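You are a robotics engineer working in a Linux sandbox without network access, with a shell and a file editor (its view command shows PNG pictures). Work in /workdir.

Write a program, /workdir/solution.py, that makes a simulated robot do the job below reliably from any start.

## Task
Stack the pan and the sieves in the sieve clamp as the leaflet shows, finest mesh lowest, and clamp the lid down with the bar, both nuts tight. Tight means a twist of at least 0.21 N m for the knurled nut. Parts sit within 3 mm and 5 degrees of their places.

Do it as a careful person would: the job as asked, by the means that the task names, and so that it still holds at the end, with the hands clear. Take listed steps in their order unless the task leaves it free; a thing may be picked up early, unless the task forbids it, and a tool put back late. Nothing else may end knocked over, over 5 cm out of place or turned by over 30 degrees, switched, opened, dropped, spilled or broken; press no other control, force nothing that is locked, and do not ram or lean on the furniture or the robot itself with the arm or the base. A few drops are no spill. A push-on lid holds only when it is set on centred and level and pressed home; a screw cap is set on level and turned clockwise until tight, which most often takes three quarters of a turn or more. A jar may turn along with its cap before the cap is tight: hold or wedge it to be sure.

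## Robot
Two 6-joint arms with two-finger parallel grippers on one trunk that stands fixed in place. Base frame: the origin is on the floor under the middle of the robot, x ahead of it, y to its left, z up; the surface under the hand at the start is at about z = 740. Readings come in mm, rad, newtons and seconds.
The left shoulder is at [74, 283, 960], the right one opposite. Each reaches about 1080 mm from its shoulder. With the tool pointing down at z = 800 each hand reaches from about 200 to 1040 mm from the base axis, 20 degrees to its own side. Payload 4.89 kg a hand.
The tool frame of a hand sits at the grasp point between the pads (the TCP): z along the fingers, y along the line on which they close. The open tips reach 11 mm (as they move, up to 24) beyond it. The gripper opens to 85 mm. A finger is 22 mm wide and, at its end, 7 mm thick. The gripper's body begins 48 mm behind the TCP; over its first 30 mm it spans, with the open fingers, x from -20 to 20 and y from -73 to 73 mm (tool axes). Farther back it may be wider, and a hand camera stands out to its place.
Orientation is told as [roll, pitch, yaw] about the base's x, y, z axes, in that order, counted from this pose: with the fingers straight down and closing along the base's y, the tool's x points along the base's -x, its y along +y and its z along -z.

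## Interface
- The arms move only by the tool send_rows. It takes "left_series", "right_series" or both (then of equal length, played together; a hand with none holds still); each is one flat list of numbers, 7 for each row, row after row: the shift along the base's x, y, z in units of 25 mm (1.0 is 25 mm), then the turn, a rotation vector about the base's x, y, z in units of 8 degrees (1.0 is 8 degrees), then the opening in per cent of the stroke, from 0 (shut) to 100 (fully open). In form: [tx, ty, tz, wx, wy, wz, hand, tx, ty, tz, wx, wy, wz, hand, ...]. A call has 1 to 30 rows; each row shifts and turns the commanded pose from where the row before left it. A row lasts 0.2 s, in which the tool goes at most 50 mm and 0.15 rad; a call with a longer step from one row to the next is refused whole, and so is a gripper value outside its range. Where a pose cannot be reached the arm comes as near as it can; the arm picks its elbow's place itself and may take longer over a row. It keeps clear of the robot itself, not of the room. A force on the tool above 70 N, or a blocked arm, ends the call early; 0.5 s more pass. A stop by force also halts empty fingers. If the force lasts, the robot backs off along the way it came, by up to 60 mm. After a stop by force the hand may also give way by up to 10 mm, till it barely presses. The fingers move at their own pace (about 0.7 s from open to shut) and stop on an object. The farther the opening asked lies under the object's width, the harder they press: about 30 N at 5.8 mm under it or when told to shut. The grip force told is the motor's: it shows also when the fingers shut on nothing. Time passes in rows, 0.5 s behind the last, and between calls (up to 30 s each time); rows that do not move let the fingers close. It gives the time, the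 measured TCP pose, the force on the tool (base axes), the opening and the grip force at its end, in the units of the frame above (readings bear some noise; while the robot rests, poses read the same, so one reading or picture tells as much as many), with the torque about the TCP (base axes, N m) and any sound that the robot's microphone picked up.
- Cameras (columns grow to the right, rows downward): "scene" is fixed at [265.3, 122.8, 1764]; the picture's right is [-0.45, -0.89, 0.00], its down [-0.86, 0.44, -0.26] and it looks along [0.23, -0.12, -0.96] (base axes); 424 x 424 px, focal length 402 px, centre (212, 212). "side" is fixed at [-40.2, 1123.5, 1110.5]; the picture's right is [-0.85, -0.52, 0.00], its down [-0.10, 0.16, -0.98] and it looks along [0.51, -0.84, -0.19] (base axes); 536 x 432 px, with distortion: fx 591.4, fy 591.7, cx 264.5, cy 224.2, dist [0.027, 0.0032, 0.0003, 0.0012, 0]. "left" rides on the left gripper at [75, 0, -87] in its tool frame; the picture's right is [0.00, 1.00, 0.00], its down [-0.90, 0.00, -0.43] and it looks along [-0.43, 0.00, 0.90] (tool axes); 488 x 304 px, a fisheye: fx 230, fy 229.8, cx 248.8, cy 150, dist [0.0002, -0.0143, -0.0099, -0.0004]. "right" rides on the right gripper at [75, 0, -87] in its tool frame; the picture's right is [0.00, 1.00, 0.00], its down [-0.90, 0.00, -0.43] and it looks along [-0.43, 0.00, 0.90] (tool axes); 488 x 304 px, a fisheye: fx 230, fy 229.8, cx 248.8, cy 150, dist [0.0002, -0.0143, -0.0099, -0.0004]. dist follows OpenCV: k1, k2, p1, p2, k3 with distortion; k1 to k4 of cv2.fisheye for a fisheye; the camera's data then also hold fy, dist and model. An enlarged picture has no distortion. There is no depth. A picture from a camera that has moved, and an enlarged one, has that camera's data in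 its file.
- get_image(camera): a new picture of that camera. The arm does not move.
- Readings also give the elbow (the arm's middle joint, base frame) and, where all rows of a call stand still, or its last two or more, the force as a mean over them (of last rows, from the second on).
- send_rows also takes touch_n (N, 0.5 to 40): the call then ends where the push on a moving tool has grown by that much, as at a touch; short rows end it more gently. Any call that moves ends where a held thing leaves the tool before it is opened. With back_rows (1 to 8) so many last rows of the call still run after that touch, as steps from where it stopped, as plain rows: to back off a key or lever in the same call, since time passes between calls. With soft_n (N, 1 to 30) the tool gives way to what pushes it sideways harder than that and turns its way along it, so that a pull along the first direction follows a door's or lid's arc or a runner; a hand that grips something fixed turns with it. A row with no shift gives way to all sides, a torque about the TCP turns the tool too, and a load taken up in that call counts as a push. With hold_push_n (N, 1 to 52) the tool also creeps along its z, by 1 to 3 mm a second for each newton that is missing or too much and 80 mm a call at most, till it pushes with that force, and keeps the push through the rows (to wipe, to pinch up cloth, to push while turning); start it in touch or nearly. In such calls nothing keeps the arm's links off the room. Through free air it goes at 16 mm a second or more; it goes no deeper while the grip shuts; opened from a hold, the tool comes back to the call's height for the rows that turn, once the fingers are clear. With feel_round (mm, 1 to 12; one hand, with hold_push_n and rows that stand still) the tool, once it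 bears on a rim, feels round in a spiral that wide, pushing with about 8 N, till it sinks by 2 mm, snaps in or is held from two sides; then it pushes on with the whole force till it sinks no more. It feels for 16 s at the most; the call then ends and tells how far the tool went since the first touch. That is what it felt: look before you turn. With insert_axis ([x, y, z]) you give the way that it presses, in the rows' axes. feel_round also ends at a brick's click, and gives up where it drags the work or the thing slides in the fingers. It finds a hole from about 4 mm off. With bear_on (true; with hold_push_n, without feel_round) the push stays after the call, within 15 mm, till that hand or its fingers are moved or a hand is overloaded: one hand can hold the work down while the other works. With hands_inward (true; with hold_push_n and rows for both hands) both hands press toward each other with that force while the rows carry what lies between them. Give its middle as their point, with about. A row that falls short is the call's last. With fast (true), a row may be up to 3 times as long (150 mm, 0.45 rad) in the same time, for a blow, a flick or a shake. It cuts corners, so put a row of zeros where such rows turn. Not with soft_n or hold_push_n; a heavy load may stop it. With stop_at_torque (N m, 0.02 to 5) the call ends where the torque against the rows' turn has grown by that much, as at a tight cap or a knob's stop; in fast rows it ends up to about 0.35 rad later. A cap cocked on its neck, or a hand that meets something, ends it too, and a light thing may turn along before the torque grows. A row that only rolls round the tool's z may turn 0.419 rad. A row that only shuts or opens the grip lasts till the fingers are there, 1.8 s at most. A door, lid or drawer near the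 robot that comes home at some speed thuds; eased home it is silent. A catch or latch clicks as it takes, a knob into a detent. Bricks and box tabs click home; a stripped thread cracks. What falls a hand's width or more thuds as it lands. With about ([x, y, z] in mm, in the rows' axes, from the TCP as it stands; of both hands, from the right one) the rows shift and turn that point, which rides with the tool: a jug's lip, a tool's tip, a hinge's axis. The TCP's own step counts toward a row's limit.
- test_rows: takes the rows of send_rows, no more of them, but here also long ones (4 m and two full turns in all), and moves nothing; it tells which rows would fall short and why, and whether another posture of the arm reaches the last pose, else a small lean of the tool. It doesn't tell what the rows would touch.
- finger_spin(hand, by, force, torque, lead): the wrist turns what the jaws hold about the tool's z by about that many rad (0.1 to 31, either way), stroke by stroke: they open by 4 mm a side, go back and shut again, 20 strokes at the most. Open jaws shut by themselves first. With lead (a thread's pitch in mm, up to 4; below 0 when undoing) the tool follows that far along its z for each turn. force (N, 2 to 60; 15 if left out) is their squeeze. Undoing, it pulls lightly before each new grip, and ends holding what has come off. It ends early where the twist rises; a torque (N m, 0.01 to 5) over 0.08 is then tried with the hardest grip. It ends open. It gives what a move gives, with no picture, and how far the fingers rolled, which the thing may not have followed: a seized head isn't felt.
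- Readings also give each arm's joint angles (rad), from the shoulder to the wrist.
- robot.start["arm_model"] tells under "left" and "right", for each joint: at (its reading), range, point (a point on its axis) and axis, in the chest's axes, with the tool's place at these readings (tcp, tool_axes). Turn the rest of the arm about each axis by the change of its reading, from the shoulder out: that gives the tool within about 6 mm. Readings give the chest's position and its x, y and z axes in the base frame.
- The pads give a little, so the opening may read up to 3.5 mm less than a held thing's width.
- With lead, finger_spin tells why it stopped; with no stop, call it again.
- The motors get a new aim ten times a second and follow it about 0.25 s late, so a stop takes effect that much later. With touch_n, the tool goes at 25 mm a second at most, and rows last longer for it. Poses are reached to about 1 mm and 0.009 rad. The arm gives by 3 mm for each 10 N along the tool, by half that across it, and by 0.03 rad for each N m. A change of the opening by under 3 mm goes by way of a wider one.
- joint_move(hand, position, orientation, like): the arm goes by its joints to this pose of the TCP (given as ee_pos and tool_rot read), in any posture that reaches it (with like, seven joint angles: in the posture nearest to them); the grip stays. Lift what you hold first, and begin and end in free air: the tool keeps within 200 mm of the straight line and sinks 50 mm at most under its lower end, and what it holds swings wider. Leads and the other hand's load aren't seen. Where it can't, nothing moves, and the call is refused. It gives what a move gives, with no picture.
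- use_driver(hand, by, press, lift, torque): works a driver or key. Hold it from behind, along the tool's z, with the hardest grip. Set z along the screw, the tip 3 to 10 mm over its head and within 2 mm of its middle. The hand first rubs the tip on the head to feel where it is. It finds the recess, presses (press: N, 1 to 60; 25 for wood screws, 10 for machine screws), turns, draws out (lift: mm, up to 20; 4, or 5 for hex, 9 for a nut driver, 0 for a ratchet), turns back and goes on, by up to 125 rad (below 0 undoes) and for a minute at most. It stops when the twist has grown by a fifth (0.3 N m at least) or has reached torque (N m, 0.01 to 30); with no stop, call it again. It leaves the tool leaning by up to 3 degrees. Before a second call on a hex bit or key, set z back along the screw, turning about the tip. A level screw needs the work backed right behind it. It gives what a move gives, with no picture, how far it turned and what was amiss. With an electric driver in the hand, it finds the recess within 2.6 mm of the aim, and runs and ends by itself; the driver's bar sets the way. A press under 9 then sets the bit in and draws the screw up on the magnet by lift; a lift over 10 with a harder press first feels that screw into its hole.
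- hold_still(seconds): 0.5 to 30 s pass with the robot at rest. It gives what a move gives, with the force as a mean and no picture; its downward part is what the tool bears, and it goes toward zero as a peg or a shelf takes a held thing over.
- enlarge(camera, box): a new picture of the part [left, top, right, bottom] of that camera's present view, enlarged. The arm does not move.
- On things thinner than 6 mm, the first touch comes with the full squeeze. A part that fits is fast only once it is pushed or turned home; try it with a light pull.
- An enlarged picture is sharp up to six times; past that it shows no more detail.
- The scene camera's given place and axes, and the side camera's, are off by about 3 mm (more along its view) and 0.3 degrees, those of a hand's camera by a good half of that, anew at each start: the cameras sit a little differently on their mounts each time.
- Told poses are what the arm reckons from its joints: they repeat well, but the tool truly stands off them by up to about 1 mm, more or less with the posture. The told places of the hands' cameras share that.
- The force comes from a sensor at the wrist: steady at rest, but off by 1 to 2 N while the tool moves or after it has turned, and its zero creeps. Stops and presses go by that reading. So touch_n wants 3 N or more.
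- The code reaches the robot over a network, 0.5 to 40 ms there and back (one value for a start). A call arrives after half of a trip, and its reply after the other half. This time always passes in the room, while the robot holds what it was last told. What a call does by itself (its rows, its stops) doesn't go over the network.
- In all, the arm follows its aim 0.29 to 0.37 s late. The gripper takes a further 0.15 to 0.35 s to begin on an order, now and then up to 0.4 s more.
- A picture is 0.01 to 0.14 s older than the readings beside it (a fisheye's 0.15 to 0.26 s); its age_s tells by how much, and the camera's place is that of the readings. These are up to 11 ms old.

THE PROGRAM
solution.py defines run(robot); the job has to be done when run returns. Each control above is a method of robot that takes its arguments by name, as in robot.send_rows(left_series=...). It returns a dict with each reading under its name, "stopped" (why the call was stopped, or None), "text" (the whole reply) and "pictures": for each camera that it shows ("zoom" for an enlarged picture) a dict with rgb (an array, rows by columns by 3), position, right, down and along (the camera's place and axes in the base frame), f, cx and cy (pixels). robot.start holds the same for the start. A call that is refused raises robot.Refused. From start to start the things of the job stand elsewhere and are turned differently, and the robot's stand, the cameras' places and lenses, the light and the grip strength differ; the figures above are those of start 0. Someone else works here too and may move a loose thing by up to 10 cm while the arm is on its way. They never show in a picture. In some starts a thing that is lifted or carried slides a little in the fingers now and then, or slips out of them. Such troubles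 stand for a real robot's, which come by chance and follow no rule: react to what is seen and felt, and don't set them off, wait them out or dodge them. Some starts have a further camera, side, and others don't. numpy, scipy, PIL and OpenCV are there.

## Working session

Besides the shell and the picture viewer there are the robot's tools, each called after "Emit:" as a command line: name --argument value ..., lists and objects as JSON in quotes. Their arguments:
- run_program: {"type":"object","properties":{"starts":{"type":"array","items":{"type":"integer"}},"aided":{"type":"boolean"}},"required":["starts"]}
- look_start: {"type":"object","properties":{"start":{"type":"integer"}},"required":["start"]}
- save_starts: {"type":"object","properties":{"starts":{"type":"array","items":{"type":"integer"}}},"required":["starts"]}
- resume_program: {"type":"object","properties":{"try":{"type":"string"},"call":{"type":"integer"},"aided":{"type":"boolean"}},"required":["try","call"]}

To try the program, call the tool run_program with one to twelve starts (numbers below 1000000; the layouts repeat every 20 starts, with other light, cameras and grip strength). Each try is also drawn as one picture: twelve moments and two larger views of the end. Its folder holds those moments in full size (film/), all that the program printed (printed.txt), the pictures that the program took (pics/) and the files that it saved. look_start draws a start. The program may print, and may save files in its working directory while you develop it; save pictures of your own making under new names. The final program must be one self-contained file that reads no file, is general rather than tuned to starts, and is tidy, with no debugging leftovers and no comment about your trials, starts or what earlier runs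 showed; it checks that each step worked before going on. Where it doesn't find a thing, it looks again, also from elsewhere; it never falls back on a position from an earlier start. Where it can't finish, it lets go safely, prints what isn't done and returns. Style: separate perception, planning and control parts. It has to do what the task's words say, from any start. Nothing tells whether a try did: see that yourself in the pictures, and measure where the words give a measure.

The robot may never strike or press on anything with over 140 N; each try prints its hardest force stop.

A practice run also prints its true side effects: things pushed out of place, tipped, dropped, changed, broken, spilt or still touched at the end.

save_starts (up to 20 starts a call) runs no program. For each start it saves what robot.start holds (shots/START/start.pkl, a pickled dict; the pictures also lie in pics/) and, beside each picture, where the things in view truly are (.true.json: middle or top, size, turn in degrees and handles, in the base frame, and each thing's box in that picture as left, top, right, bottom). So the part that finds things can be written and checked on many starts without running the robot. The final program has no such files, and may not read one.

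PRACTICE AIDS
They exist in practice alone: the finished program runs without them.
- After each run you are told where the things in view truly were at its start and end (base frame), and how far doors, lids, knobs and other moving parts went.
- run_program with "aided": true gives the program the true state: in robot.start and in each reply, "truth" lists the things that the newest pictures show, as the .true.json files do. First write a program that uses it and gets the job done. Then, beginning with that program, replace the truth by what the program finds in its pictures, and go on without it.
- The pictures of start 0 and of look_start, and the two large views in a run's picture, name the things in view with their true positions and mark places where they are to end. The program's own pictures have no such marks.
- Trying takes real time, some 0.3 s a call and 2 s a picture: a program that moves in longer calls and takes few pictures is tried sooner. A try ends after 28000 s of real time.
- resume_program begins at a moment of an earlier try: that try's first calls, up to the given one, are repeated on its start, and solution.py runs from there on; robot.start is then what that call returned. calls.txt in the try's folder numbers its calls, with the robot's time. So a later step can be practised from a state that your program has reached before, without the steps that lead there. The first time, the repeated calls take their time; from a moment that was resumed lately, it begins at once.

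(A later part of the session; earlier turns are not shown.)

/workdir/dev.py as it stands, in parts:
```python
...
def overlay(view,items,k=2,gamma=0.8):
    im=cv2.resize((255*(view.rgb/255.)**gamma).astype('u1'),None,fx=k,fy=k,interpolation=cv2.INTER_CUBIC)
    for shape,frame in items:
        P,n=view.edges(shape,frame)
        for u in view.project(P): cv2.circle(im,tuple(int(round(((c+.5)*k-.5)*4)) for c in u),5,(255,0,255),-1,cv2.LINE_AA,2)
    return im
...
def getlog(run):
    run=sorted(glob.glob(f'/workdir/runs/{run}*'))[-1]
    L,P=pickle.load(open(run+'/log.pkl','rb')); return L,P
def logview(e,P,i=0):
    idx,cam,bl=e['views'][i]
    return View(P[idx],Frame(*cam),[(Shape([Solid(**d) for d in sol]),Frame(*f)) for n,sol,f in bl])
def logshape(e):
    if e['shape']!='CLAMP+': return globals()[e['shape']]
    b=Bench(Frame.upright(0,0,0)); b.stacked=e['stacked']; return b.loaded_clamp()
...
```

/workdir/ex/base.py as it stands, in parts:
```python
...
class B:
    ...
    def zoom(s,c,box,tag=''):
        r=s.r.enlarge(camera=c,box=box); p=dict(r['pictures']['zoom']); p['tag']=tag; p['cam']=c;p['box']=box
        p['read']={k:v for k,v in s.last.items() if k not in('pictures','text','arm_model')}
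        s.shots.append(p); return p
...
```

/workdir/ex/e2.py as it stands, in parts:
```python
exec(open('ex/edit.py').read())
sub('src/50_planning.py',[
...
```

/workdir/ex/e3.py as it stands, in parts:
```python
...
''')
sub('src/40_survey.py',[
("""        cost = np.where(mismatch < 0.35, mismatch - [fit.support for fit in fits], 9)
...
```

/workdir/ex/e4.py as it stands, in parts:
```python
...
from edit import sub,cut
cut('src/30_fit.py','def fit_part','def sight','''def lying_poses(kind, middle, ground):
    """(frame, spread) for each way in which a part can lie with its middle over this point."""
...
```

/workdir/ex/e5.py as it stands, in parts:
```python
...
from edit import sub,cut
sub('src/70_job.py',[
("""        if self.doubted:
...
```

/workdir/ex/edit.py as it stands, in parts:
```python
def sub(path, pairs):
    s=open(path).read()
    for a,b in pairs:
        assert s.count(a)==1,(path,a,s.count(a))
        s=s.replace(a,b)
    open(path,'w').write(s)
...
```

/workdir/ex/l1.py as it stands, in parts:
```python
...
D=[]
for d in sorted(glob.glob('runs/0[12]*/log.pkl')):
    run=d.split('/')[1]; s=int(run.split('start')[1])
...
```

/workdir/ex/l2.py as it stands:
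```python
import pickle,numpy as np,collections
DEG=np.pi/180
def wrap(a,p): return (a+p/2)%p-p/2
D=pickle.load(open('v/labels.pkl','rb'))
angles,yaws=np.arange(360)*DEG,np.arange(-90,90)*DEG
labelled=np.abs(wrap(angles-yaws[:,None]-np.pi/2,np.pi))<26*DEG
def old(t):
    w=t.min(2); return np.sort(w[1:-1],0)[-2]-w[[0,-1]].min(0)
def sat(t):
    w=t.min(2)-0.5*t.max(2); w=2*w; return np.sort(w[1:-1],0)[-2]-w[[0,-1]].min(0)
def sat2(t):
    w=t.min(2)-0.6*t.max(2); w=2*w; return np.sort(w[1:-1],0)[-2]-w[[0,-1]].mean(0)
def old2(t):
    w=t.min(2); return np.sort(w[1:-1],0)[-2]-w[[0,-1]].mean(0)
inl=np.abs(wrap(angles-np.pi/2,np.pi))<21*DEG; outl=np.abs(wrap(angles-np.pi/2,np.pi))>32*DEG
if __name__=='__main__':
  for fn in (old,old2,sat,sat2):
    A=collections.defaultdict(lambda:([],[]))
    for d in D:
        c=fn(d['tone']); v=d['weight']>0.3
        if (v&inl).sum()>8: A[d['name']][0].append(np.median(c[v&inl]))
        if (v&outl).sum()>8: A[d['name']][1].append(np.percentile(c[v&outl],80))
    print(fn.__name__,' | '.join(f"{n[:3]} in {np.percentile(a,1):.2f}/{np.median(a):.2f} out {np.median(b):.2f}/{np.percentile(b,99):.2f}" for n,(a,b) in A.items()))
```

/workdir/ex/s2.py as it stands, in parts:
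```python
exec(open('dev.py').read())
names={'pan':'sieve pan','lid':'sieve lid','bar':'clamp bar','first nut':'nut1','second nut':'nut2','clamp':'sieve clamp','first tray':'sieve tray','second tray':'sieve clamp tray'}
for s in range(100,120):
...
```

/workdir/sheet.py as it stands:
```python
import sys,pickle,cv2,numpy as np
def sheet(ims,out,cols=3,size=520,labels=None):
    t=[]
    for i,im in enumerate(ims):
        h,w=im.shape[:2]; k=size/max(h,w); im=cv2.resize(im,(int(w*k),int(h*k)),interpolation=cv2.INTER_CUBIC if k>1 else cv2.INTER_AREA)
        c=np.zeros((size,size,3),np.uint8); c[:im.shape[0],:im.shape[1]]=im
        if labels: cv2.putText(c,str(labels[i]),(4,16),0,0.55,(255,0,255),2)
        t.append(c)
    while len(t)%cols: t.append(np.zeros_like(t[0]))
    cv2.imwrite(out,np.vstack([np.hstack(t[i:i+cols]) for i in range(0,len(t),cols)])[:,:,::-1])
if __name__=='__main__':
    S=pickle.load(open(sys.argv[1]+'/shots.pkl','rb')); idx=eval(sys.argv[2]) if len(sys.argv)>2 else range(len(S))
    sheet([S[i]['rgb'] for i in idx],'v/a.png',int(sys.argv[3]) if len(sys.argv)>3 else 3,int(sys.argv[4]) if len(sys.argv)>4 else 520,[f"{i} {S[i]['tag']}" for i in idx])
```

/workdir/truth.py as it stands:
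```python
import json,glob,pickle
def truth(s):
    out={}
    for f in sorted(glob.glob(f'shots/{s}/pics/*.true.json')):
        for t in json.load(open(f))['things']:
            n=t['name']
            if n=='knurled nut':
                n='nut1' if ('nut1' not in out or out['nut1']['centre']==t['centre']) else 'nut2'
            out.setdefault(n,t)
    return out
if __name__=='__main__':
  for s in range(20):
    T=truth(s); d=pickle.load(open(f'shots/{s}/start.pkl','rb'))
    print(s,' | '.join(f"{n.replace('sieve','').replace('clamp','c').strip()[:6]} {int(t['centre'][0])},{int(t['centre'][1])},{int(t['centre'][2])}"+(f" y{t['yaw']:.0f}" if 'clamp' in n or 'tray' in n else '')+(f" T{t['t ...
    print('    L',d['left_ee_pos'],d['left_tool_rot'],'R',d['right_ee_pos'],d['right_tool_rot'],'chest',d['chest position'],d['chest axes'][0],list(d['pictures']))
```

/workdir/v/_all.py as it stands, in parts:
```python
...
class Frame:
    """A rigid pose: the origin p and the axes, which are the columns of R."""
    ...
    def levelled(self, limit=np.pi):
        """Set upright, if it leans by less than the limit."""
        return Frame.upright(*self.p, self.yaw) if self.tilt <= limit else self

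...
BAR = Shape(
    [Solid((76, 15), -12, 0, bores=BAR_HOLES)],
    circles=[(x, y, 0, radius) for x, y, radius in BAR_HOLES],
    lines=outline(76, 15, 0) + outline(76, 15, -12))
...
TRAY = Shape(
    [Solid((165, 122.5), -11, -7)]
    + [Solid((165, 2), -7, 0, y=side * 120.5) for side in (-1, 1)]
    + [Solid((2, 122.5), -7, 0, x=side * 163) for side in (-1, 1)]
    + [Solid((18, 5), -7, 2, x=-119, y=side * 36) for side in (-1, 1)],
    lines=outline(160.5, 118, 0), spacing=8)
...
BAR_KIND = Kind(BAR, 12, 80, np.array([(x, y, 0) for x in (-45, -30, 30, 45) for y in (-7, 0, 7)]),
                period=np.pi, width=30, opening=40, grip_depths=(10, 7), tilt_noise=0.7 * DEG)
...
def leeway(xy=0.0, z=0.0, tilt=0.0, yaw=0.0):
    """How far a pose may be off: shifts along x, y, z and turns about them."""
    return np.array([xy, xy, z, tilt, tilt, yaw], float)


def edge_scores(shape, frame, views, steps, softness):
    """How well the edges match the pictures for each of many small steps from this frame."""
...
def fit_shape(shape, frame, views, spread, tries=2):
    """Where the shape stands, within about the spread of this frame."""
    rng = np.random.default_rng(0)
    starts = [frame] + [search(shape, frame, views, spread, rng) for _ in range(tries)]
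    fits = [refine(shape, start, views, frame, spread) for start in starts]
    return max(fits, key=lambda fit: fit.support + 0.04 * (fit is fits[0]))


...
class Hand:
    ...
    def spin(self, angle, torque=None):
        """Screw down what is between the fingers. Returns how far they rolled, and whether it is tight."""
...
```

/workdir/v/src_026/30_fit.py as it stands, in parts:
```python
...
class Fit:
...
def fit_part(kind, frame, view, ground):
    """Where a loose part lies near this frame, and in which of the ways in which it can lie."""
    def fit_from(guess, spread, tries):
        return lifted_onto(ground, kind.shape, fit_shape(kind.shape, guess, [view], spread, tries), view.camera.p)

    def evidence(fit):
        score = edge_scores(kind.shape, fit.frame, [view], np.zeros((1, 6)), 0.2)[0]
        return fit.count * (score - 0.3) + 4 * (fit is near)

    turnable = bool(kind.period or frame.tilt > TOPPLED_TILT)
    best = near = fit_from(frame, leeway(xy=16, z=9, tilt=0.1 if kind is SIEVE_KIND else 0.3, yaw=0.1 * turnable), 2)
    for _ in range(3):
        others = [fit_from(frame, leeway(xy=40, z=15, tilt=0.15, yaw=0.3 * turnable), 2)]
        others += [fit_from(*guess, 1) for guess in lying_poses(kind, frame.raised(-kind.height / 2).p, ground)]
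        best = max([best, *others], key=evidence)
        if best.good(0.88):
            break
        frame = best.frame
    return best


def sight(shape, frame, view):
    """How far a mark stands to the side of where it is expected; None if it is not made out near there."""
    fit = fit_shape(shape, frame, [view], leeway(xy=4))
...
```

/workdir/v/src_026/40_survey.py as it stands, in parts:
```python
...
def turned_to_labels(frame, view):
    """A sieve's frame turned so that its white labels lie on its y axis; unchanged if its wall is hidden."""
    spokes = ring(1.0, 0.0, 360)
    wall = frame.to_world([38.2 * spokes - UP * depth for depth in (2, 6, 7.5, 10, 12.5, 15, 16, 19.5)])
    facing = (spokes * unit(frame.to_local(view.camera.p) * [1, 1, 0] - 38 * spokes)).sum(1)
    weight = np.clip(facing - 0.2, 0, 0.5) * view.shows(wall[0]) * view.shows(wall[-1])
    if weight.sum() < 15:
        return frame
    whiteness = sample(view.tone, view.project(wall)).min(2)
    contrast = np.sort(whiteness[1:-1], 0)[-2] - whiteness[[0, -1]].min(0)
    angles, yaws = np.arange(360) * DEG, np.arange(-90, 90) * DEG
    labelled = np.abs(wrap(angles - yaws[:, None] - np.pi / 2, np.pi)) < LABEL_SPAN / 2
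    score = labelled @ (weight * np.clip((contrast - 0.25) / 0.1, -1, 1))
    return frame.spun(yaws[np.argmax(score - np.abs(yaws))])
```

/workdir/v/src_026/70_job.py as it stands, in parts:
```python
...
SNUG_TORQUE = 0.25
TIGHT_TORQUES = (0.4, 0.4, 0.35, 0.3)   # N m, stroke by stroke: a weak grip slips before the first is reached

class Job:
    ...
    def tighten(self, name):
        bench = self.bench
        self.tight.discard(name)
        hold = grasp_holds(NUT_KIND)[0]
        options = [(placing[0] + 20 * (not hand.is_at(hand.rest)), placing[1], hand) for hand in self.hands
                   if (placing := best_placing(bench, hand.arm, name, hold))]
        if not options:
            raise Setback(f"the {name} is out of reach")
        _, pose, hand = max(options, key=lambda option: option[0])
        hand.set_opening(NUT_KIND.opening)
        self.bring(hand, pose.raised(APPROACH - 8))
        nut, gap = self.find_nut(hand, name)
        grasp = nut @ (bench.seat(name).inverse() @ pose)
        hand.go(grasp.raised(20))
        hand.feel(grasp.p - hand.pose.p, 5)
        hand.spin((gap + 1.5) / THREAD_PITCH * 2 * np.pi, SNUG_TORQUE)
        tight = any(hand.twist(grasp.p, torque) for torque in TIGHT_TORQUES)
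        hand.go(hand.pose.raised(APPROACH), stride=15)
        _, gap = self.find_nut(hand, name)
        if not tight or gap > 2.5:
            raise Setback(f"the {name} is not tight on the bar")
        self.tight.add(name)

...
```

```bash
cd /workdir && cat > ex/l3.py <<'E'
exec(open('ex/l2.py').read().split("if __name__")[0])
def ev(name,fn):
    E=[]
    for d in D:
        s=labelled@(d['weight']*fn(d['tone'],d['weight']))
        off=np.random.default_rng(d['i']).uniform(-90,90)*DEG
        E.append(yaws[np.argmax(s-np.abs(wrap(yaws-off,np.pi)))]/DEG)
    E=np.abs(E); bad=[(d['run'][4:],d['i'],d['name'][:3],d['who'][-6:],int(e)) for d,e in zip(D,E) if e>6]
    print(name,'>3:',(E>3.5).sum(),'>6:',(E>6).sum(),bad[:14])
ev('old',lambda t,w:np.clip((old(t)-0.25)/0.1,-1,1))
def ad(f,lo,hi,k):
    def g(t,w):
        c=f(t); th=np.clip(k*np.percentile(c[w>0.2],90),lo,hi); return np.clip((c-th)/(0.4*th),-1,1)
    return g
ev('old2 ad',ad(old2,0.09,0.25,0.45))
ev('old2 .12',lambda t,w:np.clip((old2(t)-0.12)/0.05,-1,1))
ev('old2 ad2',ad(old2,0.1,0.4,0.4))
ev('sat2 ad',ad(sat2,0.1,0.4,0.4))
E
python3 ex/l3.py
```

```text
old >3: 17 >6: 12 [('start126', 12, 'pur', '<hover', 45), ('start133', 55, 'red', '<hover', 48), ('start146', 14, 'pur', '<hover', 65), ('start153', 57, 'red', '<hover', 33), ('start157', 58, 'yel', '<hover', 35), ('start157', 60, 'yel', '<hover', 34), ('start206', 11, 'pur', 'nspect', 25), ('start206', 13, 'pur', '<hover', 67), ('start206', 15, 'pur', '<hover', 33), ('start206', 17, 'pur', '<hover', 57), ('start206', 19, 'pur', '<hover', 32), ('start207', 11, 'pur', 'nspect', 89)]
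old2 ad >3: 6 >6: 3 [('start138', 60, 'red', 'seated', 19), ('start206', 17, 'pur', '<hover', 58), ('start207', 11, 'pur', 'nspect', 89)]
old2 .12 >3: 7 >6: 4 [('start125', 53, 'ora', 'nstall', 7), ('start129', 18, 'pur', 'nstall', 10), ('start206', 17, 'pur', '<hover', 58), ('start207', 11, 'pur', 'nspect', 85)]
old2 ad2 >3: 6 >6: 3 [('start138', 60, 'red', 'seated', 12), ('start206', 17, 'pur', '<hover', 58), ('start207', 11, 'pur', 'nspect', 84)]
sat2 ad >3: 16 >6: 10 [('start128', 61, 'red', 'nstall', 25), ('start132', 58, 'red', 'nstall', 45), ('start136', 52, 'ora', 'seated', 90), ('start136', 60, 'red', 'seated', 89), ('start138', 60, 'red', 'seated', 33), ('start142', 64, 'red', 'seated', 86), ('start145', 50, 'ora', 'seated', 41), ('start151', 53, 'ora', 'seated', 76), ('start156', 57, 'ora', 'seated', 73), ('start206', 17, 'pur', '<hover', 58)]
```

```bash
cd /workdir && python3 - <<'E'
exec(open('dev.py').read())
ims=[]
for run,i in (('027_start206',17),('027_start207',11),('018_start138',60)):
    L,P=getlog(run); ims.append(overlay(logview(L[i],P),[],gamma=0.6))
sheet(ims,'v/a.png',3,400)
exec(open('ex/l2.py').read().split("if __name__")[0].replace('def wrap','def wrap2'))
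for d in D:
    if (d['run'][4:],d['i']) in (('start206',17),('start207',11),('start138',60)):
        v=np.flatnonzero(d['weight']>0.02)[::6]; print(d['run'],' '.join(f"{a}:{old2(d['tone'])[a]:.2f}" for a in v))
E
```

```text
018_start138 0:0.02 6:0.03 12:0.05 18:0.05 24:0.06 30:0.05 36:0.08 42:0.09 48:0.08 54:0.10 60:0.11 66:0.73 72:0.47 78:0.59 350:0.03 356:0.02
027_start206 0:0.03 6:0.01 12:0.02 18:-0.04 24:0.03 30:-0.00 36:-0.02 42:0.01 48:-0.02 54:-0.00 60:-0.04 66:0.06 72:0.02 78:0.11 84:0.03 357:0.06
027_start207 0:0.14 6:0.14 12:0.13 18:0.16 24:0.15 30:0.14 36:0.05 42:-0.00 48:-0.01 54:0.01 60:0.03 301:-0.01 307:-0.00 313:0.04 319:0.08 325:0.10 331:0.11 337:0.13 343:0.12 349:0.14 355:0.12
```

View /workdir/v/a.png

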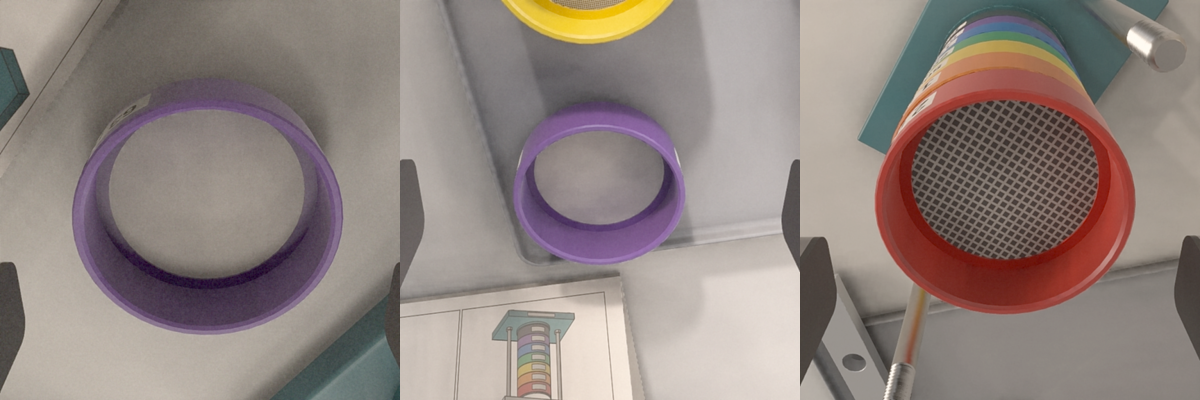

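```bash
cd /workdir && cat >> ex/l3.py <<'E'
print()
def mk(a,ref):
    def f(t):
        w=t.min(2)-a*np.ptp(t,axis=2); r=w[[0,-1]]; return np.sort(w[1:-1],0)[-2]-{'min':r.min(0),'mean':r.mean(0),'max':r.max(0)}[ref]
    return f
for a in (0,0.5,1,2):
  for ref in ('min','mean','max'):
    for lo,k in ((0.1,0.4),(0.15,0.4),(0.2,0.4)):
        print(a,ref,end=' '); ev(f'{lo} {k}',ad(mk(a,ref),lo,9,k))
E
python3 ex/l3.py | tail -36 | cut -c1-170
```

```text
0 min 0.1 0.4 >3: 14 >6: 10 [('start127', 14, 'pur', 'nspect', 86), ('start137', 48, 'ora', 'nspect', 9), ('start138', 60, 'red', 'seated', 26), ('start141', 61, 'red', '
0 min 0.15 0.4 >3: 7 >6: 4 [('start127', 14, 'pur', 'nspect', 88), ('start138', 60, 'red', 'seated', 19), ('start206', 17, 'pur', '<hover', 58), ('start207', 11, 'pur', '
0 min 0.2 0.4 >3: 7 >6: 3 [('start206', 15, 'pur', '<hover', 33), ('start206', 17, 'pur', '<hover', 57), ('start207', 11, 'pur', 'nspect', 89)]
0 mean 0.1 0.4 >3: 6 >6: 3 [('start138', 60, 'red', 'seated', 12), ('start206', 17, 'pur', '<hover', 58), ('start207', 11, 'pur', 'nspect', 84)]
0 mean 0.15 0.4 >3: 4 >6: 1 [('start206', 17, 'pur', '<hover', 57)]
0 mean 0.2 0.4 >3: 11 >6: 7 [('start133', 55, 'red', '<hover', 48), ('start153', 57, 'red', '<hover', 33), ('start157', 58, 'yel', '<hover', 35), ('start206', 13, 'pur', 
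0 max 0.1 0.4 >3: 7 >6: 4 [('start128', 12, 'pur', '<hover', 68), ('start129', 50, 'ora', 'nstall', 47), ('start206', 17, 'pur', '<hover', 58), ('start209', 26, 'blu', 's
0 max 0.15 0.4 >3: 11 >6: 8 [('start128', 12, 'pur', '<hover', 68), ('start129', 50, 'ora', 'nstall', 47), ('start153', 57, 'red', '<hover', 33), ('start141', 10, 'pan', 
0 max 0.2 0.4 >3: 30 >6: 26 [('start126', 12, 'pur', '<hover', 45), ('start128', 12, 'pur', '<hover', 68), ('start129', 50, 'ora', 'nstall', 47), ('start130', 50, 'ora', 
0.5 min 0.1 0.4 >3: 41 >6: 31 [('start127', 46, 'ora', 'nspect', 14), ('start127', 47, 'ora', '<hover', 38), ('start128', 61, 'red', 'nstall', 21), ('start130', 44, 'ora'
0.5 min 0.15 0.4 >3: 15 >6: 10 [('start136', 60, 'red', 'seated', 72), ('start137', 48, 'ora', 'nspect', 12), ('start138', 60, 'red', 'seated', 32), ('start141', 61, 'red
0.5 min 0.2 0.4 >3: 8 >6: 5 [('start137', 48, 'ora', 'nspect', 9), ('start138', 60, 'red', 'seated', 25), ('start157', 70, 'ora', 'nspect', 10), ('start206', 17, 'pur', '
0.5 mean 0.1 0.4 >3: 7 >6: 3 [('start138', 60, 'red', 'seated', 33), ('start145', 50, 'ora', 'seated', 37), ('start206', 17, 'pur', '<hover', 58)]
0.5 mean 0.15 0.4 >3: 5 >6: 1 [('start206', 17, 'pur', '<hover', 58)]
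0.5 mean 0.2 0.4 >3: 7 >6: 4 [('start206', 13, 'pur', '<hover', 67), ('start206', 15, 'pur', '<hover', 33), ('start206', 17, 'pur', '<hover', 57), ('start206', 19, 'pur',
0.5 max 0.1 0.4 >3: 6 >6: 3 [('start128', 12, 'pur', '<hover', 68), ('start206', 17, 'pur', '<hover', 58), ('start209', 26, 'blu', 'seated', 14)]
0.5 max 0.15 0.4 >3: 10 >6: 7 [('start128', 12, 'pur', '<hover', 68), ('start129', 50, 'ora', 'nstall', 47), ('start141', 10, 'pan', 'seated', 65), ('start141', 28, 'gre'
0.5 max 0.2 0.4 >3: 17 >6: 14 [('start128', 12, 'pur', '<hover', 68), ('start129', 50, 'ora', 'nstall', 47), ('start140', 10, 'pan', 'seated', 69), ('start146', 14, 'pur'
1 min 0.1 0.4 >3: 63 >6: 55 [('start122', 64, 'red', 'nstall', 58), ('start127', 46, 'ora', 'nspect', 21), ('start127', 47, 'ora', '<hover', 50), ('start127', 53, 'ora', 
1 min 0.15 0.4 >3: 38 >6: 31 [('start127', 46, 'ora', 'nspect', 21), ('start127', 47, 'ora', '<hover', 38), ('start128', 61, 'red', 'nstall', 19), ('start130', 44, 'ora',
1 min 0.2 0.4 >3: 15 >6: 11 [('start127', 46, 'ora', 'nspect', 7), ('start136', 60, 'red', 'seated', 72), ('start137', 48, 'ora', 'nspect', 22), ('start138', 60, 'red', '
1 mean 0.1 0.4 >3: 16 >6: 10 [('start128', 61, 'red', 'nstall', 19), ('start132', 58, 'red', 'nstall', 45), ('start136', 52, 'ora', 'seated', 90), ('start136', 60, 'red',
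1 mean 0.15 0.4 >3: 7 >6: 2 [('start138', 60, 'red', 'seated', 25), ('start206', 17, 'pur', '<hover', 58)]
1 mean 0.2 0.4 >3: 8 >6: 5 [('start128', 12, 'pur', '<hover', 68), ('start206', 13, 'pur', '<hover', 67), ('start206', 15, 'pur', '<hover', 33), ('start206', 17, 'pur', '
1 max 0.1 0.4 >3: 7 >6: 4 [('start128', 12, 'pur', '<hover', 68), ('start156', 57, 'ora', 'seated', 71), ('start206', 17, 'pur', '<hover', 58), ('start209', 26, 'blu', 's
1 max 0.15 0.4 >3: 11 >6: 8 [('start128', 12, 'pur', '<hover', 68), ('start141', 10, 'pan', 'seated', 65), ('start206', 11, 'pur', 'nspect', 25), ('start206', 13, 'pur', 
1 max 0.2 0.4 >3: 17 >6: 14 [('start128', 12, 'pur', '<hover', 68), ('start129', 50, 'ora', 'nstall', 47), ('start140', 10, 'pan', 'seated', 69), ('start146', 14, 'pur', 
2 min 0.1 0.4 >3: 104 >6: 95 [('start121', 19, 'blu', 'nspect', 43), ('start122', 11, 'pur', 'nspect', 32), ('start122', 58, 'red', '<hover', 13), ('start122', 64, 'red',
2 min 0.15 0.4 >3: 72 >6: 62 [('start122', 64, 'red', 'nstall', 40), ('start127', 14, 'pur', 'nspect', 13), ('start127', 46, 'ora', 'nspect', 31), ('start127', 47, 'ora',
2 min 0.2 0.4 >3: 49 >6: 42 [('start127', 46, 'ora', 'nspect', 21), ('start127', 47, 'ora', '<hover', 50), ('start128', 38, 'yel', 'nspect', 12), ('start128', 39, 'yel', 
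2 mean 0.1 0.4 >3: 27 >6: 22 [('start122', 64, 'red', 'nstall', 63), ('start127', 53, 'ora', 'nstall', 45), ('start128', 61, 'red', 'nstall', 38), ('start129', 50, 'ora',
2 mean 0.15 0.4 >3: 15 >6: 10 [('start128', 61, 'red', 'nstall', 25), ('start132', 58, 'red', 'nstall', 45), ('start136', 52, 'ora', 'seated', 90), ('start136', 60, 'red'
2 mean 0.2 0.4 >3: 12 >6: 7 [('start128', 12, 'pur', '<hover', 68), ('start138', 60, 'red', 'seated', 32), ('start142', 64, 'red', 'seated', 74), ('start206', 13, 'pur', 
2 max 0.1 0.4 >3: 12 >6: 8 [('start122', 64, 'red', 'nstall', 89), ('start127', 53, 'ora', 'nstall', 37), ('start128', 12, 'pur', '<hover', 68), ('start132', 58, 'red', '
2 max 0.15 0.4 >3: 12 >6: 9 [('start128', 12, 'pur', '<hover', 68), ('start141', 10, 'pan', 'seated', 65), ('start156', 57, 'ora', 'seated', 71), ('start206', 11, 'pur', 
2 max 0.2 0.4 >3: 19 >6: 16 [('start128', 12, 'pur', '<hover', 68), ('start140', 10, 'pan', 'seated', 69), ('start146', 14, 'pur', '<hover', 65), ('start152', 10, 'pan', 
```

```bash
cd /workdir && python3 - <<'E'
exec(open('ex/edit.py').read())
sub('src/40_survey.py',[('''    contrast = np.sort(whiteness[1:-1], 0)[-2] - whiteness[[0, -1]].min(0)
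''','''    contrast = np.sort(whiteness[1:-1], 0)[-2] - whiteness[[0, -1]].mean(0)
    threshold = max(0.4 * np.percentile(contrast[weight > weight.max() / 3], 90), 0.15)
'''),('''np.clip((contrast - 0.25) / 0.1, -1, 1))''','''np.clip(2.5 * (contrast / threshold - 1), -1, 1))''')])
sub('src/70_job.py',[('''TIGHT_TORQUES = (0.4, 0.4, 0.35, 0.3)   # N m, stroke by stroke: a weak grip slips before the first is reached''',
'''TIGHT_TORQUES = (0.4, 0.4, 0.35, 0.3, 0.27, 0.24)   # N m, stroke by stroke, since a weak grip slips early'''),
('hand.spin((gap + 1.5) /','hand.spin((max(gap, 0) + 1.5) /')])
E
awk '$2>395 && $2<540' runs/026_start206/calls.txt | tr '\n' ';' | sed 's/ s send_rows/r/g; s/ s enlarge/E/g'; ls runs/026_start206/pics/*zoom.png | wc -l; cat runs/026_start206/pics/100_zoom.json 2>/dev/null | head -c 400; ls runs/026_start206/pics | tail -3
```

```text
173 397.7r;174 397.7E;175 400.8r;176 403.6r;177 403.6E;178 405.5r;179 408.2r;180 409.7r;181 411.9r;182 412.0E;183 416.9r;184 416.9E;185 419.0r;186 419.0E;187 421.6r;188 423.0r;189 424.7r;190 426.4r;191 428.7r;192 428.7E;193 432.8r;194 434.2r;195 434.2E;196 437.6r;197 442.0r;198 442.0E;199 443.9r;200 446.6r;201 448.1r;202 450.2r;203 455.0r;204 456.9r;205 456.9E;206 460.0r;207 465.4r;208 465.5E;209 467.4r;210 470.0r;211 471.5r;212 473.6r;213 478.4r;214 480.1r;215 480.1E;216 483.3r;217 488.9r;218 488.9E;219 490.8r;220 493.5r;221 495.0r;222 497.1r;223 500.6r;224 502.5r;225 502.5E;226 504.9r;227 508.3r;228 508.3E;229 510.2r;230 512.9r;231 514.5r;232 516.8r;233 516.8E;234 523.9r;235 524.9r;236 525.0E;237 526.9r;238 527.0E;239 529.6r;240 532.1r;241 533.8r;242 536.1r;243 538.4r;244 538.5E;107
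{"position": [543.0, 317.6, 899.5], "right": [-0.7884, 0.6151, 0.0018], "down": [0.5571, 0.7128, 0.4259], "along": [0.2607, 0.3368, -0.9047], "f": 643.1, "cx": 241.6, "cy": 222.3, "age_s": 0.177}408_zoom.png
417_zoom.json
417_zoom.png
```

```bash
cd /workdir && python3 - <<'E'
import glob,cv2
from sheet import sheet
calls=[l.split() for l in open('runs/026_start206/calls.txt')]
en=[int(c[0]) for c in calls if c[3]=='enlarge']
Z=sorted(glob.glob('runs/026_start206/pics/*zoom.png'))
m=dict(zip(en,Z))
ids=[195,198,205,208,215,218,225,228]
sheet([cv2.imread(m[i])[:,:,::-1] for i in ids],'v/a.png',4,400,ids)
E
grep -A22 "^pick bar" runs/027_start206/printed.txt | cut -c1-170
```

```text
pick bar real 406
    go 3 l [478.2  67.9 854.2] yaw -26 tilt 0.3 F[0.5, 0.3, -0.4] w 36.4 t 442.5   err [ 0.5 -0.2  0.2]
    open 85.0 l [478.2  67.9 854.1] yaw -26 tilt 0.3 F[0.5, -0.2, -0.5] w 85.1 t 444.2  
  fit#77 inspect BAR p[541.8  37.3 752.8] d[ 1.1 -0.3 -1.2] tilt 9.1 yaw 46.1 sup 0.75/222 1.8s
    open 40 l [478.2  67.9 854.1] yaw -26 tilt 0.3 F[0.2, 0.0, -0.3] w 40.0 t 447.6  
    go 3 l [534.6  43.8 814. ] yaw 46 tilt 9.2 F[-0.4, 0.4, 2.2] w 40.0 t 452.0   err [-0.1 -0.2  0.2]
  fit#78 refit<hover BAR p[539.6  39.1 751.5] d[-2.2  1.8 -1.3] tilt 9.4 yaw 46.1 sup 0.85/182 0.2s
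    go 1 l [533.3  44.8 804. ] yaw 46 tilt 9.2 F[0.5, -0.1, 2.6] w 40.0 t 453.9   err [0.3 0.2 0.1]
    feel l [536.9  40.8 769.8] yaw 46 tilt 9.3 F[-0.4, 0.1, 0.4] w 40.0 t 456.6  
    open 0 l [536.8  40.8 769.8] yaw 46 tilt 9.3 F[-0.2, 0.6, 0.4] w 30.4 t 458.1  
    go 1 l [536.4  40.8 814.6] yaw 46 tilt 9.3 F[-0.3, 0.6, -2.1] w 30.4 t 460.4   err [-0.4  0.  -0.2]
  fit#79 measure_hold<g BAR p[  1.   -0.1 -20.1] d[ 1.  -0.1 -3.9] tilt 2.0 yaw 0.4 sup 0.86/164 0.1s
  hold [  1.   -0.1 -20.1] tilt 2.0 yaw 0.4
insert left real 421
    go 3 l [659.6  60.5 992.1] yaw -89 tilt 2.1 F[-0.5, -0.2, -6.2] w 30.4 t 468.9   err [ 1.1 -0.9 -0. ]
  fit#80 refit<check_clamp CLAMP+ p[689.8  61.2 758. ] d[-0.7 -0.1  0. ] tilt 0.0 yaw -89.7 sup 0.96/79 0.2s
  fit#81 sight<check_clamp ROD_TIP p[689.7 123.2 946. ] d[ 0.3 -0.   0. ] tilt 0.0 yaw -89.7 sup 1.00/90 0.1s
    go 1 l [658.5  61.1 991.8] yaw -90 tilt 2.0 F[-0.2, -0.4, -6.3] w 30.4 t 470.9   err [ 0.3 -0.2 -0.3]
  fit#82 measure_hold<g BAR p[  1.   -0.1 -20.1] d[ 0. -0.  0.] tilt 1.7 yaw 0.2 sup 0.83/164 0.1s
  hold [  1.   -0.1 -20.1] tilt 1.7 yaw 0.2
  fit#83 sight<sight_seat ROD_TIP p[689.9 122.8 946. ] d[ 0.1 -0.3  0. ] tilt 0.0 yaw -89.7 sup 0.92/90 0.1s
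  offset [ 0.1 -0.3  0. ]
    go 2 l [690.2  61.3 981.6] yaw -90 tilt 1.6 F[-0.2, -0.1, -5.7] w 30.4 t 473.7   err [-0.2  0.1  0.5]
```

View /workdir/v/a.png

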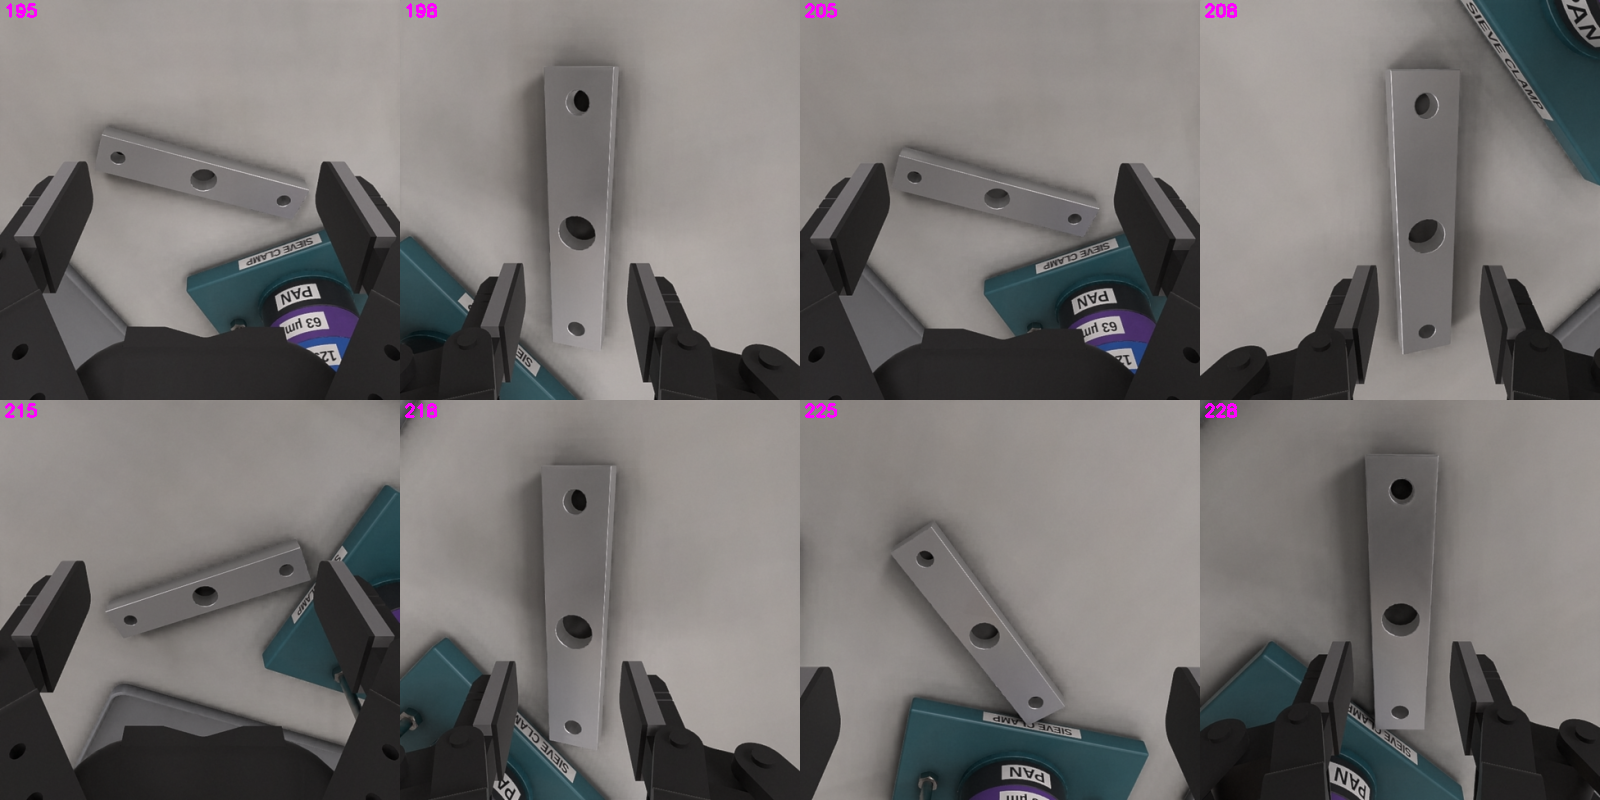

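```bash
cd /workdir && cat > ex/b1.py <<'E'
exec(open('dev.py').read())
from multiprocessing import Pool
cv2.setNumThreads(1)
def roll(f): return np.arctan2(f.R[2,1],f.R[2,2])/DEG
def ev(shape,fit,view): return fit.count*(edge_scores(shape,fit.frame,[view],np.zeros((1,6)),0.2)[0]-0.3)
def one(d):
    run=d.split('/')[1]; s=int(run.split('start')[1]); out=[]
    L,P=getlog(run); t=truth(s%20)['clamp bar']
    for i,e in enumerate(L):
        if e['shape']!='BAR' or 'inspect' not in e['who']: continue
        f=Frame(*e['fit'])
        if np.hypot(*(f.p[:2]-t['centre'][:2]))>9: continue
        try: view=logview(e,P)
        except Exception: continue
        g=Frame(*e['frame'])
        a=fit_shape(BAR,g,[view],leeway(xy=16,z=9,tilt=0.3,yaw=0.1),2)
        b=fit_shape(BAR,g.levelled(),[view],leeway(xy=16,z=9,tilt=0.0,yaw=0.1),2)
        c=fit_shape(BAR,b.frame,[view],leeway(xy=3,z=3,tilt=0.1,yaw=0.02),1)
        out.append(f"{run[9:]}#{i} T{t['tilt']:2d} | free r{roll(a.frame):5.1f} t{a.frame.tilt/DEG:4.1f} {a.support:.2f} {ev(BAR,a,view):3.0f} | level {b.support:.2f} {ev(BAR,b,view):3.0f} | then r{roll(c.frame):5.1f} t{c.frame.tilt/DEG:4.1f} {c.support:.2f} {ev(BAR,c,view):3.0f}")
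        break
    return out
R=[d for d in sorted(glob.glob('runs/0[12]*/log.pkl')) if int(d[5:8])>=17]
print('\n'.join(sorted((l for o in Pool(2).map(one,R) for l in o),key=lambda l:l.split(' T')[1][:2])))
E
python3 ex/b1.py
```

```text
122#73 T 0 | free r -0.7 t 0.7 0.98 107 | level 0.98 108 | then r -0.6 t 0.6 0.96 108
126#67 T 0 | free r  2.5 t 2.6 0.87  77 | level 0.77  68 | then r  2.5 t 2.5 0.88  78
127#70 T 0 | free r  1.0 t 1.0 0.97 147 | level 0.95 146 | then r  1.0 t 1.0 0.97 147
130#67 T 0 | free r -1.7 t 1.9 0.91 134 | level 0.93 131 | then r -1.6 t 1.7 0.92 134
132#67 T 0 | free r -0.7 t 1.2 0.96  98 | level 0.99  95 | then r -0.6 t 0.9 0.97  97
133#70 T 0 | free r -3.2 t 3.2 0.97 147 | level 0.99 116 | then r  0.2 t 0.3 0.96 116
135#67 T 0 | free r  1.1 t 1.5 0.81 100 | level 0.85  97 | then r  1.1 t 1.3 0.81 100
134#74 T 0 | free r -1.2 t 1.5 0.92 124 | level 0.92 123 | then r -1.0 t 1.2 0.93 125
146#69 T 0 | free r  2.9 t 2.9 0.93  99 | level 0.83  90 | then r  2.9 t 2.9 0.93  99
152#71 T 0 | free r  3.8 t 4.2 0.80  69 | level 0.78  60 | then r  2.9 t 3.1 0.78  68
153#72 T 0 | free r -0.6 t 0.6 0.90 116 | level 0.90 117 | then r -0.5 t 0.5 0.90 116
142#73 T 0 | free r -0.8 t 0.8 0.95 107 | level 0.95 107 | then r -0.5 t 0.5 0.96 108
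147#70 T 0 | free r -0.7 t 0.7 0.95 130 | level 0.95 130 | then r -0.7 t 0.7 0.95 130
150#67 T 0 | free r -1.3 t 1.5 0.95 140 | level 0.97 138 | then r -1.2 t 1.3 0.95 140
154#77 T 0 | free r -1.9 t 2.1 0.95 128 | level 0.97 126 | then r  2.0 t 2.0 0.96 125
155#72 T 0 | free r -0.9 t 1.0 0.92 104 | level 0.94 106 | then r -0.5 t 0.9 0.93 108
206#77 T 0 | free r -9.1 t 9.1 0.75  82 | level 0.79  79 | then r  2.6 t 2.6 0.86  87
207#68 T 0 | free r -0.1 t 0.2 0.98 134 | level 0.98 135 | then r  0.1 t 0.4 0.97 137
210#67 T 0 | free r -1.7 t 1.8 0.93 137 | level 0.94 134 | then r -1.5 t 1.6 0.93 136
138#69 T 1 | free r  1.3 t 2.7 0.94 134 | level 0.92 122 | then r  0.9 t 1.9 0.93 133
158#267 T 1 | free r  0.8 t 2.4 0.95 139 | level 0.94 131 | then r  0.3 t 1.6 0.97 138
139#72 T 2 | free r -0.7 t 3.5 0.96 128 | level 0.92 120 | then r  0.1 t 1.7 0.97 131
159#269 T 2 | free r -1.3 t 3.7 0.92 132 | level 0.94 129 | then r -0.5 t 1.5 0.95 131
137#72 T 3 | free r -3.0 t 4.8 0.90 128 | level 0.81 114 | then r -2.4 t 2.7 0.93 125
157#98 T 3 | free r -3.6 t 3.8 0.91 127 | level 0.90 111 | then r  0.7 t 1.8 0.93 118
143#69 T 4 | free r -0.5 t 3.0 0.97 126 | level 0.80  97 | then r -0.7 t 2.7 0.96 125
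129#67 T 5 | free r  2.0 t 5.1 0.98 120 | level 0.84  76 | then r  2.0 t 4.7 0.97 120
140#69 T 5 | free r -1.7 t 7.0 0.89 111 | level 0.78  85 | then r -0.5 t 4.0 0.86 104
160#269 T 5 | free r -1.2 t 6.7 0.95 127 | level 0.81 100 | then r -0.4 t 4.4 0.95 125
209#67 T 5 | free r -3.2 t 6.2 0.84 119 | level 0.57  75 | then r -3.1 t 4.9 0.81 119
136#69 T 6 | free r  2.9 t 5.3 0.97 126 | level 0.78  96 | then r  2.7 t 5.2 0.96 127
156#74 T 6 | free r  2.7 t 4.2 0.96 101 | level 0.85  84 | then r  2.3 t 2.9 0.94  96
125#70 T 8 | free r  1.6 t 7.2 0.96 148 | level 0.63  86 | then r  1.2 t 6.8 0.96 147
145#67 T 8 | free r  1.2 t 7.3 0.93 119 | level 0.65  41 | then r  0.6 t 6.9 0.93 118
144#72 T 9 | free r -6.2 t 8.0 0.95 116 | level 0.69  71 | then r -4.4 t 5.1 0.88 102
128#70 T11 | free r  9.1 t 9.4 0.90 139 | level 0.51  87 | then r  8.2 t 8.4 0.89 136
148#76 T11 | free r -9.9 t10.2 0.97 145 | level 0.52  75 | then r -9.2 t 9.4 0.96 143
208#70 T11 | free r -9.8 t 9.9 0.96 126 | level 0.68  42 | then r -9.6 t 9.6 0.96 125
131#70 T13 | free r 12.1 t12.6 0.94 143 | level 0.62  58 | then r 11.5 t12.1 0.92 140
151#70 T13 | free r-11.8 t12.4 0.94 145 | level 0.55  52 | then r-12.2 t12.5 0.96 145
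121#67 T14 | free r 12.8 t13.1 0.93 123 | level 0.54  35 | then r 12.1 t12.5 0.91 121
121#72 T14 | free r 12.9 t13.2 0.95 126 | level 0.50  34 | then r 12.2 t12.6 0.93 123
141#70 T14 | free r 12.8 t13.2 0.94 139 | level 0.48  63 | then r 13.1 t13.3 0.94 139
201#67 T14 | free r 13.3 t13.7 0.96 141 | level 0.51  70 | then r 13.5 t13.7 1.00 141
```

```bash
cd /workdir && python3 - <<'E'
exec(open('ex/edit.py').read())
sub('src/30_fit.py',[('''        frame = best.frame
    return best
''','''        frame = best.frame
    if kind is BAR_KIND:    # its sides look like its top, so a tilt is believed only if it is plain
        level = fit_from(best.frame.levelled(), leeway(xy=8, z=8, yaw=0.04), 2)
        return level if evidence(level) > 0.9 * evidence(best) else best
    return best
''')])
E
grep -B10 -A3 "did not get down" runs/027_start201/printed.txt | cut -c1-150;  grep -B9 -A26 "did not get down" runs/027_start210/printed.txt | cut -c1-150; python3 - <<'E'
exec(open('dev.py').read())
import re
ims=[]
for run in ('027_start201','027_start210'):
    T=open(f'runs/{run}/printed.txt').read().split('did not get down')[0]
    ids=[int(x) for x in re.findall(r'fit#(\d+)',T)][-2:]
    L,P=getlog(run)
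    for i in ids:
        e=L[i]; it=[(logshape(e),Frame(*e['fit']))]
        th=L[ids[0]].get('things',{})
        it+=[(TRAY,Frame(*f)) for n,f in th.items() if 'tray' in n]
        ims.append(overlay(logview(e,P),it))
sheet(ims,'v/a.png',4,420)
E
```

```text
install second nut real 837
pick second nut real 837
    go 3 r [ 854.2 -439.7  858.8] yaw -11 tilt 0.4 F[0.1, -0.7, 0.4] w 44.5 t 638.7   err [-0.4 -0.3 -0.2]
    open 85.0 r [ 854.2 -439.7  858.8] yaw -11 tilt 0.4 F[-0.1, -0.8, 0.6] w 85.2 t 640.4  
  fit#86 inspect NUT p[ 923.9 -452.6  757.3] d[ 0.6  0.3 -1.7] tilt 16.3 yaw -0.8 sup 0.95/139 2.5s
    open 40 r [ 854.2 -439.7  858.8] yaw -11 tilt 0.4 F[-0.4, -1.1, 0.2] w 40.0 t 644.7  
    go 3 r [ 929.2 -452.8  813.9] yaw -1 tilt 6.6 F[0.1, -0.4, -0.2] w 40.0 t 647.7   err [0.2 0.1 0.1]
  fit#87 refit<hover NUT p[ 924.  -452.6  755.3] d[ 0.2  0.  -2.1] tilt 15.2 yaw -0.8 sup 1.00/126 0.2s
    go 1 r [ 926.4 -452.7  803.6] yaw -1 tilt 5.1 F[0.1, -0.5, 0.2] w 40.0 t 649.6   err [0.1 0.2 0. ]
    feel r [ 923.  -452.6  771.7] yaw -1 tilt 5.1 F[0.3, -0.1, 0.8] w 40.0 t 652.4 stopped in row 10 (right hand): the force on the tool changed by as
second nut: the fingers did not get down round the second nut
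back_off real 852
    go 1 r [ 923.  -452.8  796.2] yaw -1 tilt 5.0 F[-0.2, 0.3, -0.7] w 40.0 t 654.5   err [ 0.  -0.2 -0.5]
install second nut real 853
    go 3 l [250.1 500.4 899.7] yaw -90 tilt 0.2 F[1.7, -1.3, 0.9] w 36.3 t 357.6   err [ 0.1  0.4 -0.3]
    go 3 r [ 545.3 -326.5  854.1] yaw -5 tilt 0.2 F[1.5, -0.2, -0.7] w 85.1 t 362.4   err [-0.4 -0.2  0.1]
    open 85.0 r [ 545.3 -326.5  854.1] yaw -5 tilt 0.2 F[1.5, -0.2, -0.7] w 85.1 t 362.4  
  fit#67 inspect BAR p[ 615.2 -331.8  755.9] d[-0.2  0.4  1.9] tilt 1.8 yaw 26.0 sup 0.93/232 1.3s
    open 40 r [ 545.3 -326.5  854.2] yaw -5 tilt 0.2 F[1.5, -0.2, -1.1] w 40.3 t 365.0  
    go 3 r [ 615.  -331.6  814.3] yaw 26 tilt 0.7 F[-0.5, -0.8, 0.2] w 40.3 t 368.3   err [0.4 0.5 0.2]
  fit#68 refit<hover BAR p[ 615.6 -331.5  756.4] d[0.3 0.3 0.4] tilt 0.3 yaw 25.9 sup 0.91/182 0.2s
    go 1 r [ 615.1 -332.   804.6] yaw 26 tilt 0.2 F[-0.2, -0.7, 0.2] w 40.3 t 370.2   err [-0.5 -0.5  0. ]
    feel r [ 615.8 -331.6  775.3] yaw 26 tilt 0.2 F[0.9, 0.1, 0.1] w 40.3 t 372.6 stopped in row 10 (right hand): the force on the tool changed by as 
bar: the fingers did not get down round the bar
back_off real 337
    go 1 r [ 615.4 -331.3  800.3] yaw 26 tilt 0.2 F[0.4, -0.2, -0.7] w 40.3 t 374.6   err [-0.4  0.3  0. ]
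install bar real 338
pick bar real 338
    go 3 r [ 250.8 -286.1  900. ] yaw 90 tilt 0.1 F[-2.0, 0.7, 1.8] w 40.3 t 379.2   err [ 0.8 -0.1  0. ]
    go 3 l [ 546.5 -325.2  855.1] yaw -5 tilt 0.2 F[0.4, 0.2, -0.9] w 36.3 t 387.0   err [ 0.6 -0.  -1.3]
    open 85.0 l [ 546.5 -325.2  855.1] yaw -5 tilt 0.2 F[0.5, 0.2, -0.7] w 85.1 t 388.6  
  fit#69 inspect BAR p[ 614.3 -332.   755.6] d[-1.3 -0.5 -0.7] tilt 1.4 yaw 26.0 sup 0.94/232 1.3s
drag bar real 346
    open 20.0 r [ 250.8 -286.2  899.9] yaw 90 tilt 0.1 F[-1.9, -0.2, 2.1] w 19.6 t 392.5  
    go 3 l [250.1 500.1 900.2] yaw -90 tilt 0.4 F[1.6, -0.6, 1.0] w 85.1 t 400.3   err [0.1 0.1 0.2]
    go 3 r [ 614.6 -332.   823.5] yaw 26 tilt 0.2 F[0.5, 0.5, -0.4] w 19.6 t 404.6   err [ 0.3 -0.  -0.9]
    feel r [ 614.6 -332.   780.2] yaw 26 tilt 0.2 F[1.2, 0.1, 0.8] w 19.6 t 407.8 stopped in row 13 (right hand): the force on the tool changed by as 
    press {} r [ 629.2 -346.4  780.2] yaw 26 tilt 0.1 F[-1.7, 1.0, 4.3] w 19.6 t 409.6   
    go 1 r [ 629.1 -346.6  822.7] yaw 26 tilt 0.2 F[1.0, -0.7, 0.0] w 19.6 t 411.8   err [-0.1 -0.1 -2.5]
    go 3 r [ 580.5 -295.6  855.9] yaw -46 tilt 0.2 F[3.2, -0.8, -2.4] w 19.6 t 416.3   err [ 0.5 -0.1  0.3]
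    open 85.0 r [ 580.5 -295.6  855.9] yaw -46 tilt 0.2 F[3.2, -1.0, -2.3] w 85.1 t 417.9  
  fit#70 inspect BAR p[ 628.3 -345.1  756.8] d[-0.2  1.   1.2] tilt 2.1 yaw 26.8 sup 0.84/222 2.4s
    open 40 r [ 580.5 -295.6  855.9] yaw -46 tilt 0.2 F[3.3, -0.7, -2.4] w 40.3 t 421.3  
    go 3 r [ 626.5 -345.4  815.4] yaw -153 tilt 1.3 F[5.6, -0.9, -5.3] w 40.3 t 426.6   err [-0.5  0.3  0.4]
  fit#71 refit<hover BAR p[ 628.7 -345.6  756.7] d[ 0.5 -0.5 -0.1] tilt 0.9 yaw 25.9 sup 0.90/182 0.2s
    go 1 r [ 627.8 -345.7  804.6] yaw -154 tilt 0.6 F[5.6, -0.6, -5.0] w 40.3 t 428.5   err [-0.3  0.2 -0.3]
    feel r [ 629.2 -345.9  769.6] yaw -154 tilt 0.6 F[0.5, -0.2, 0.8] w 40.3 t 431.1  
    open 0 r [ 629.3 -345.9  769.6] yaw -154 tilt 0.6 F[-0.6, 0.4, 3.5] w 30.0 t 432.5  
    go 1 r [ 629.1 -346.   813.8] yaw -154 tilt 0.6 F[0.6, 0.4, -1.4] w 30.0 t 434.7   err [-0.2 -0.1 -0.8]
  fit#72 measure_hold<g BAR p[  0.5  -0.1 -13.9] d[ 0.5 -0.1 -0.7] tilt 0.6 yaw 179.9 sup 0.98/151 0.3s
```

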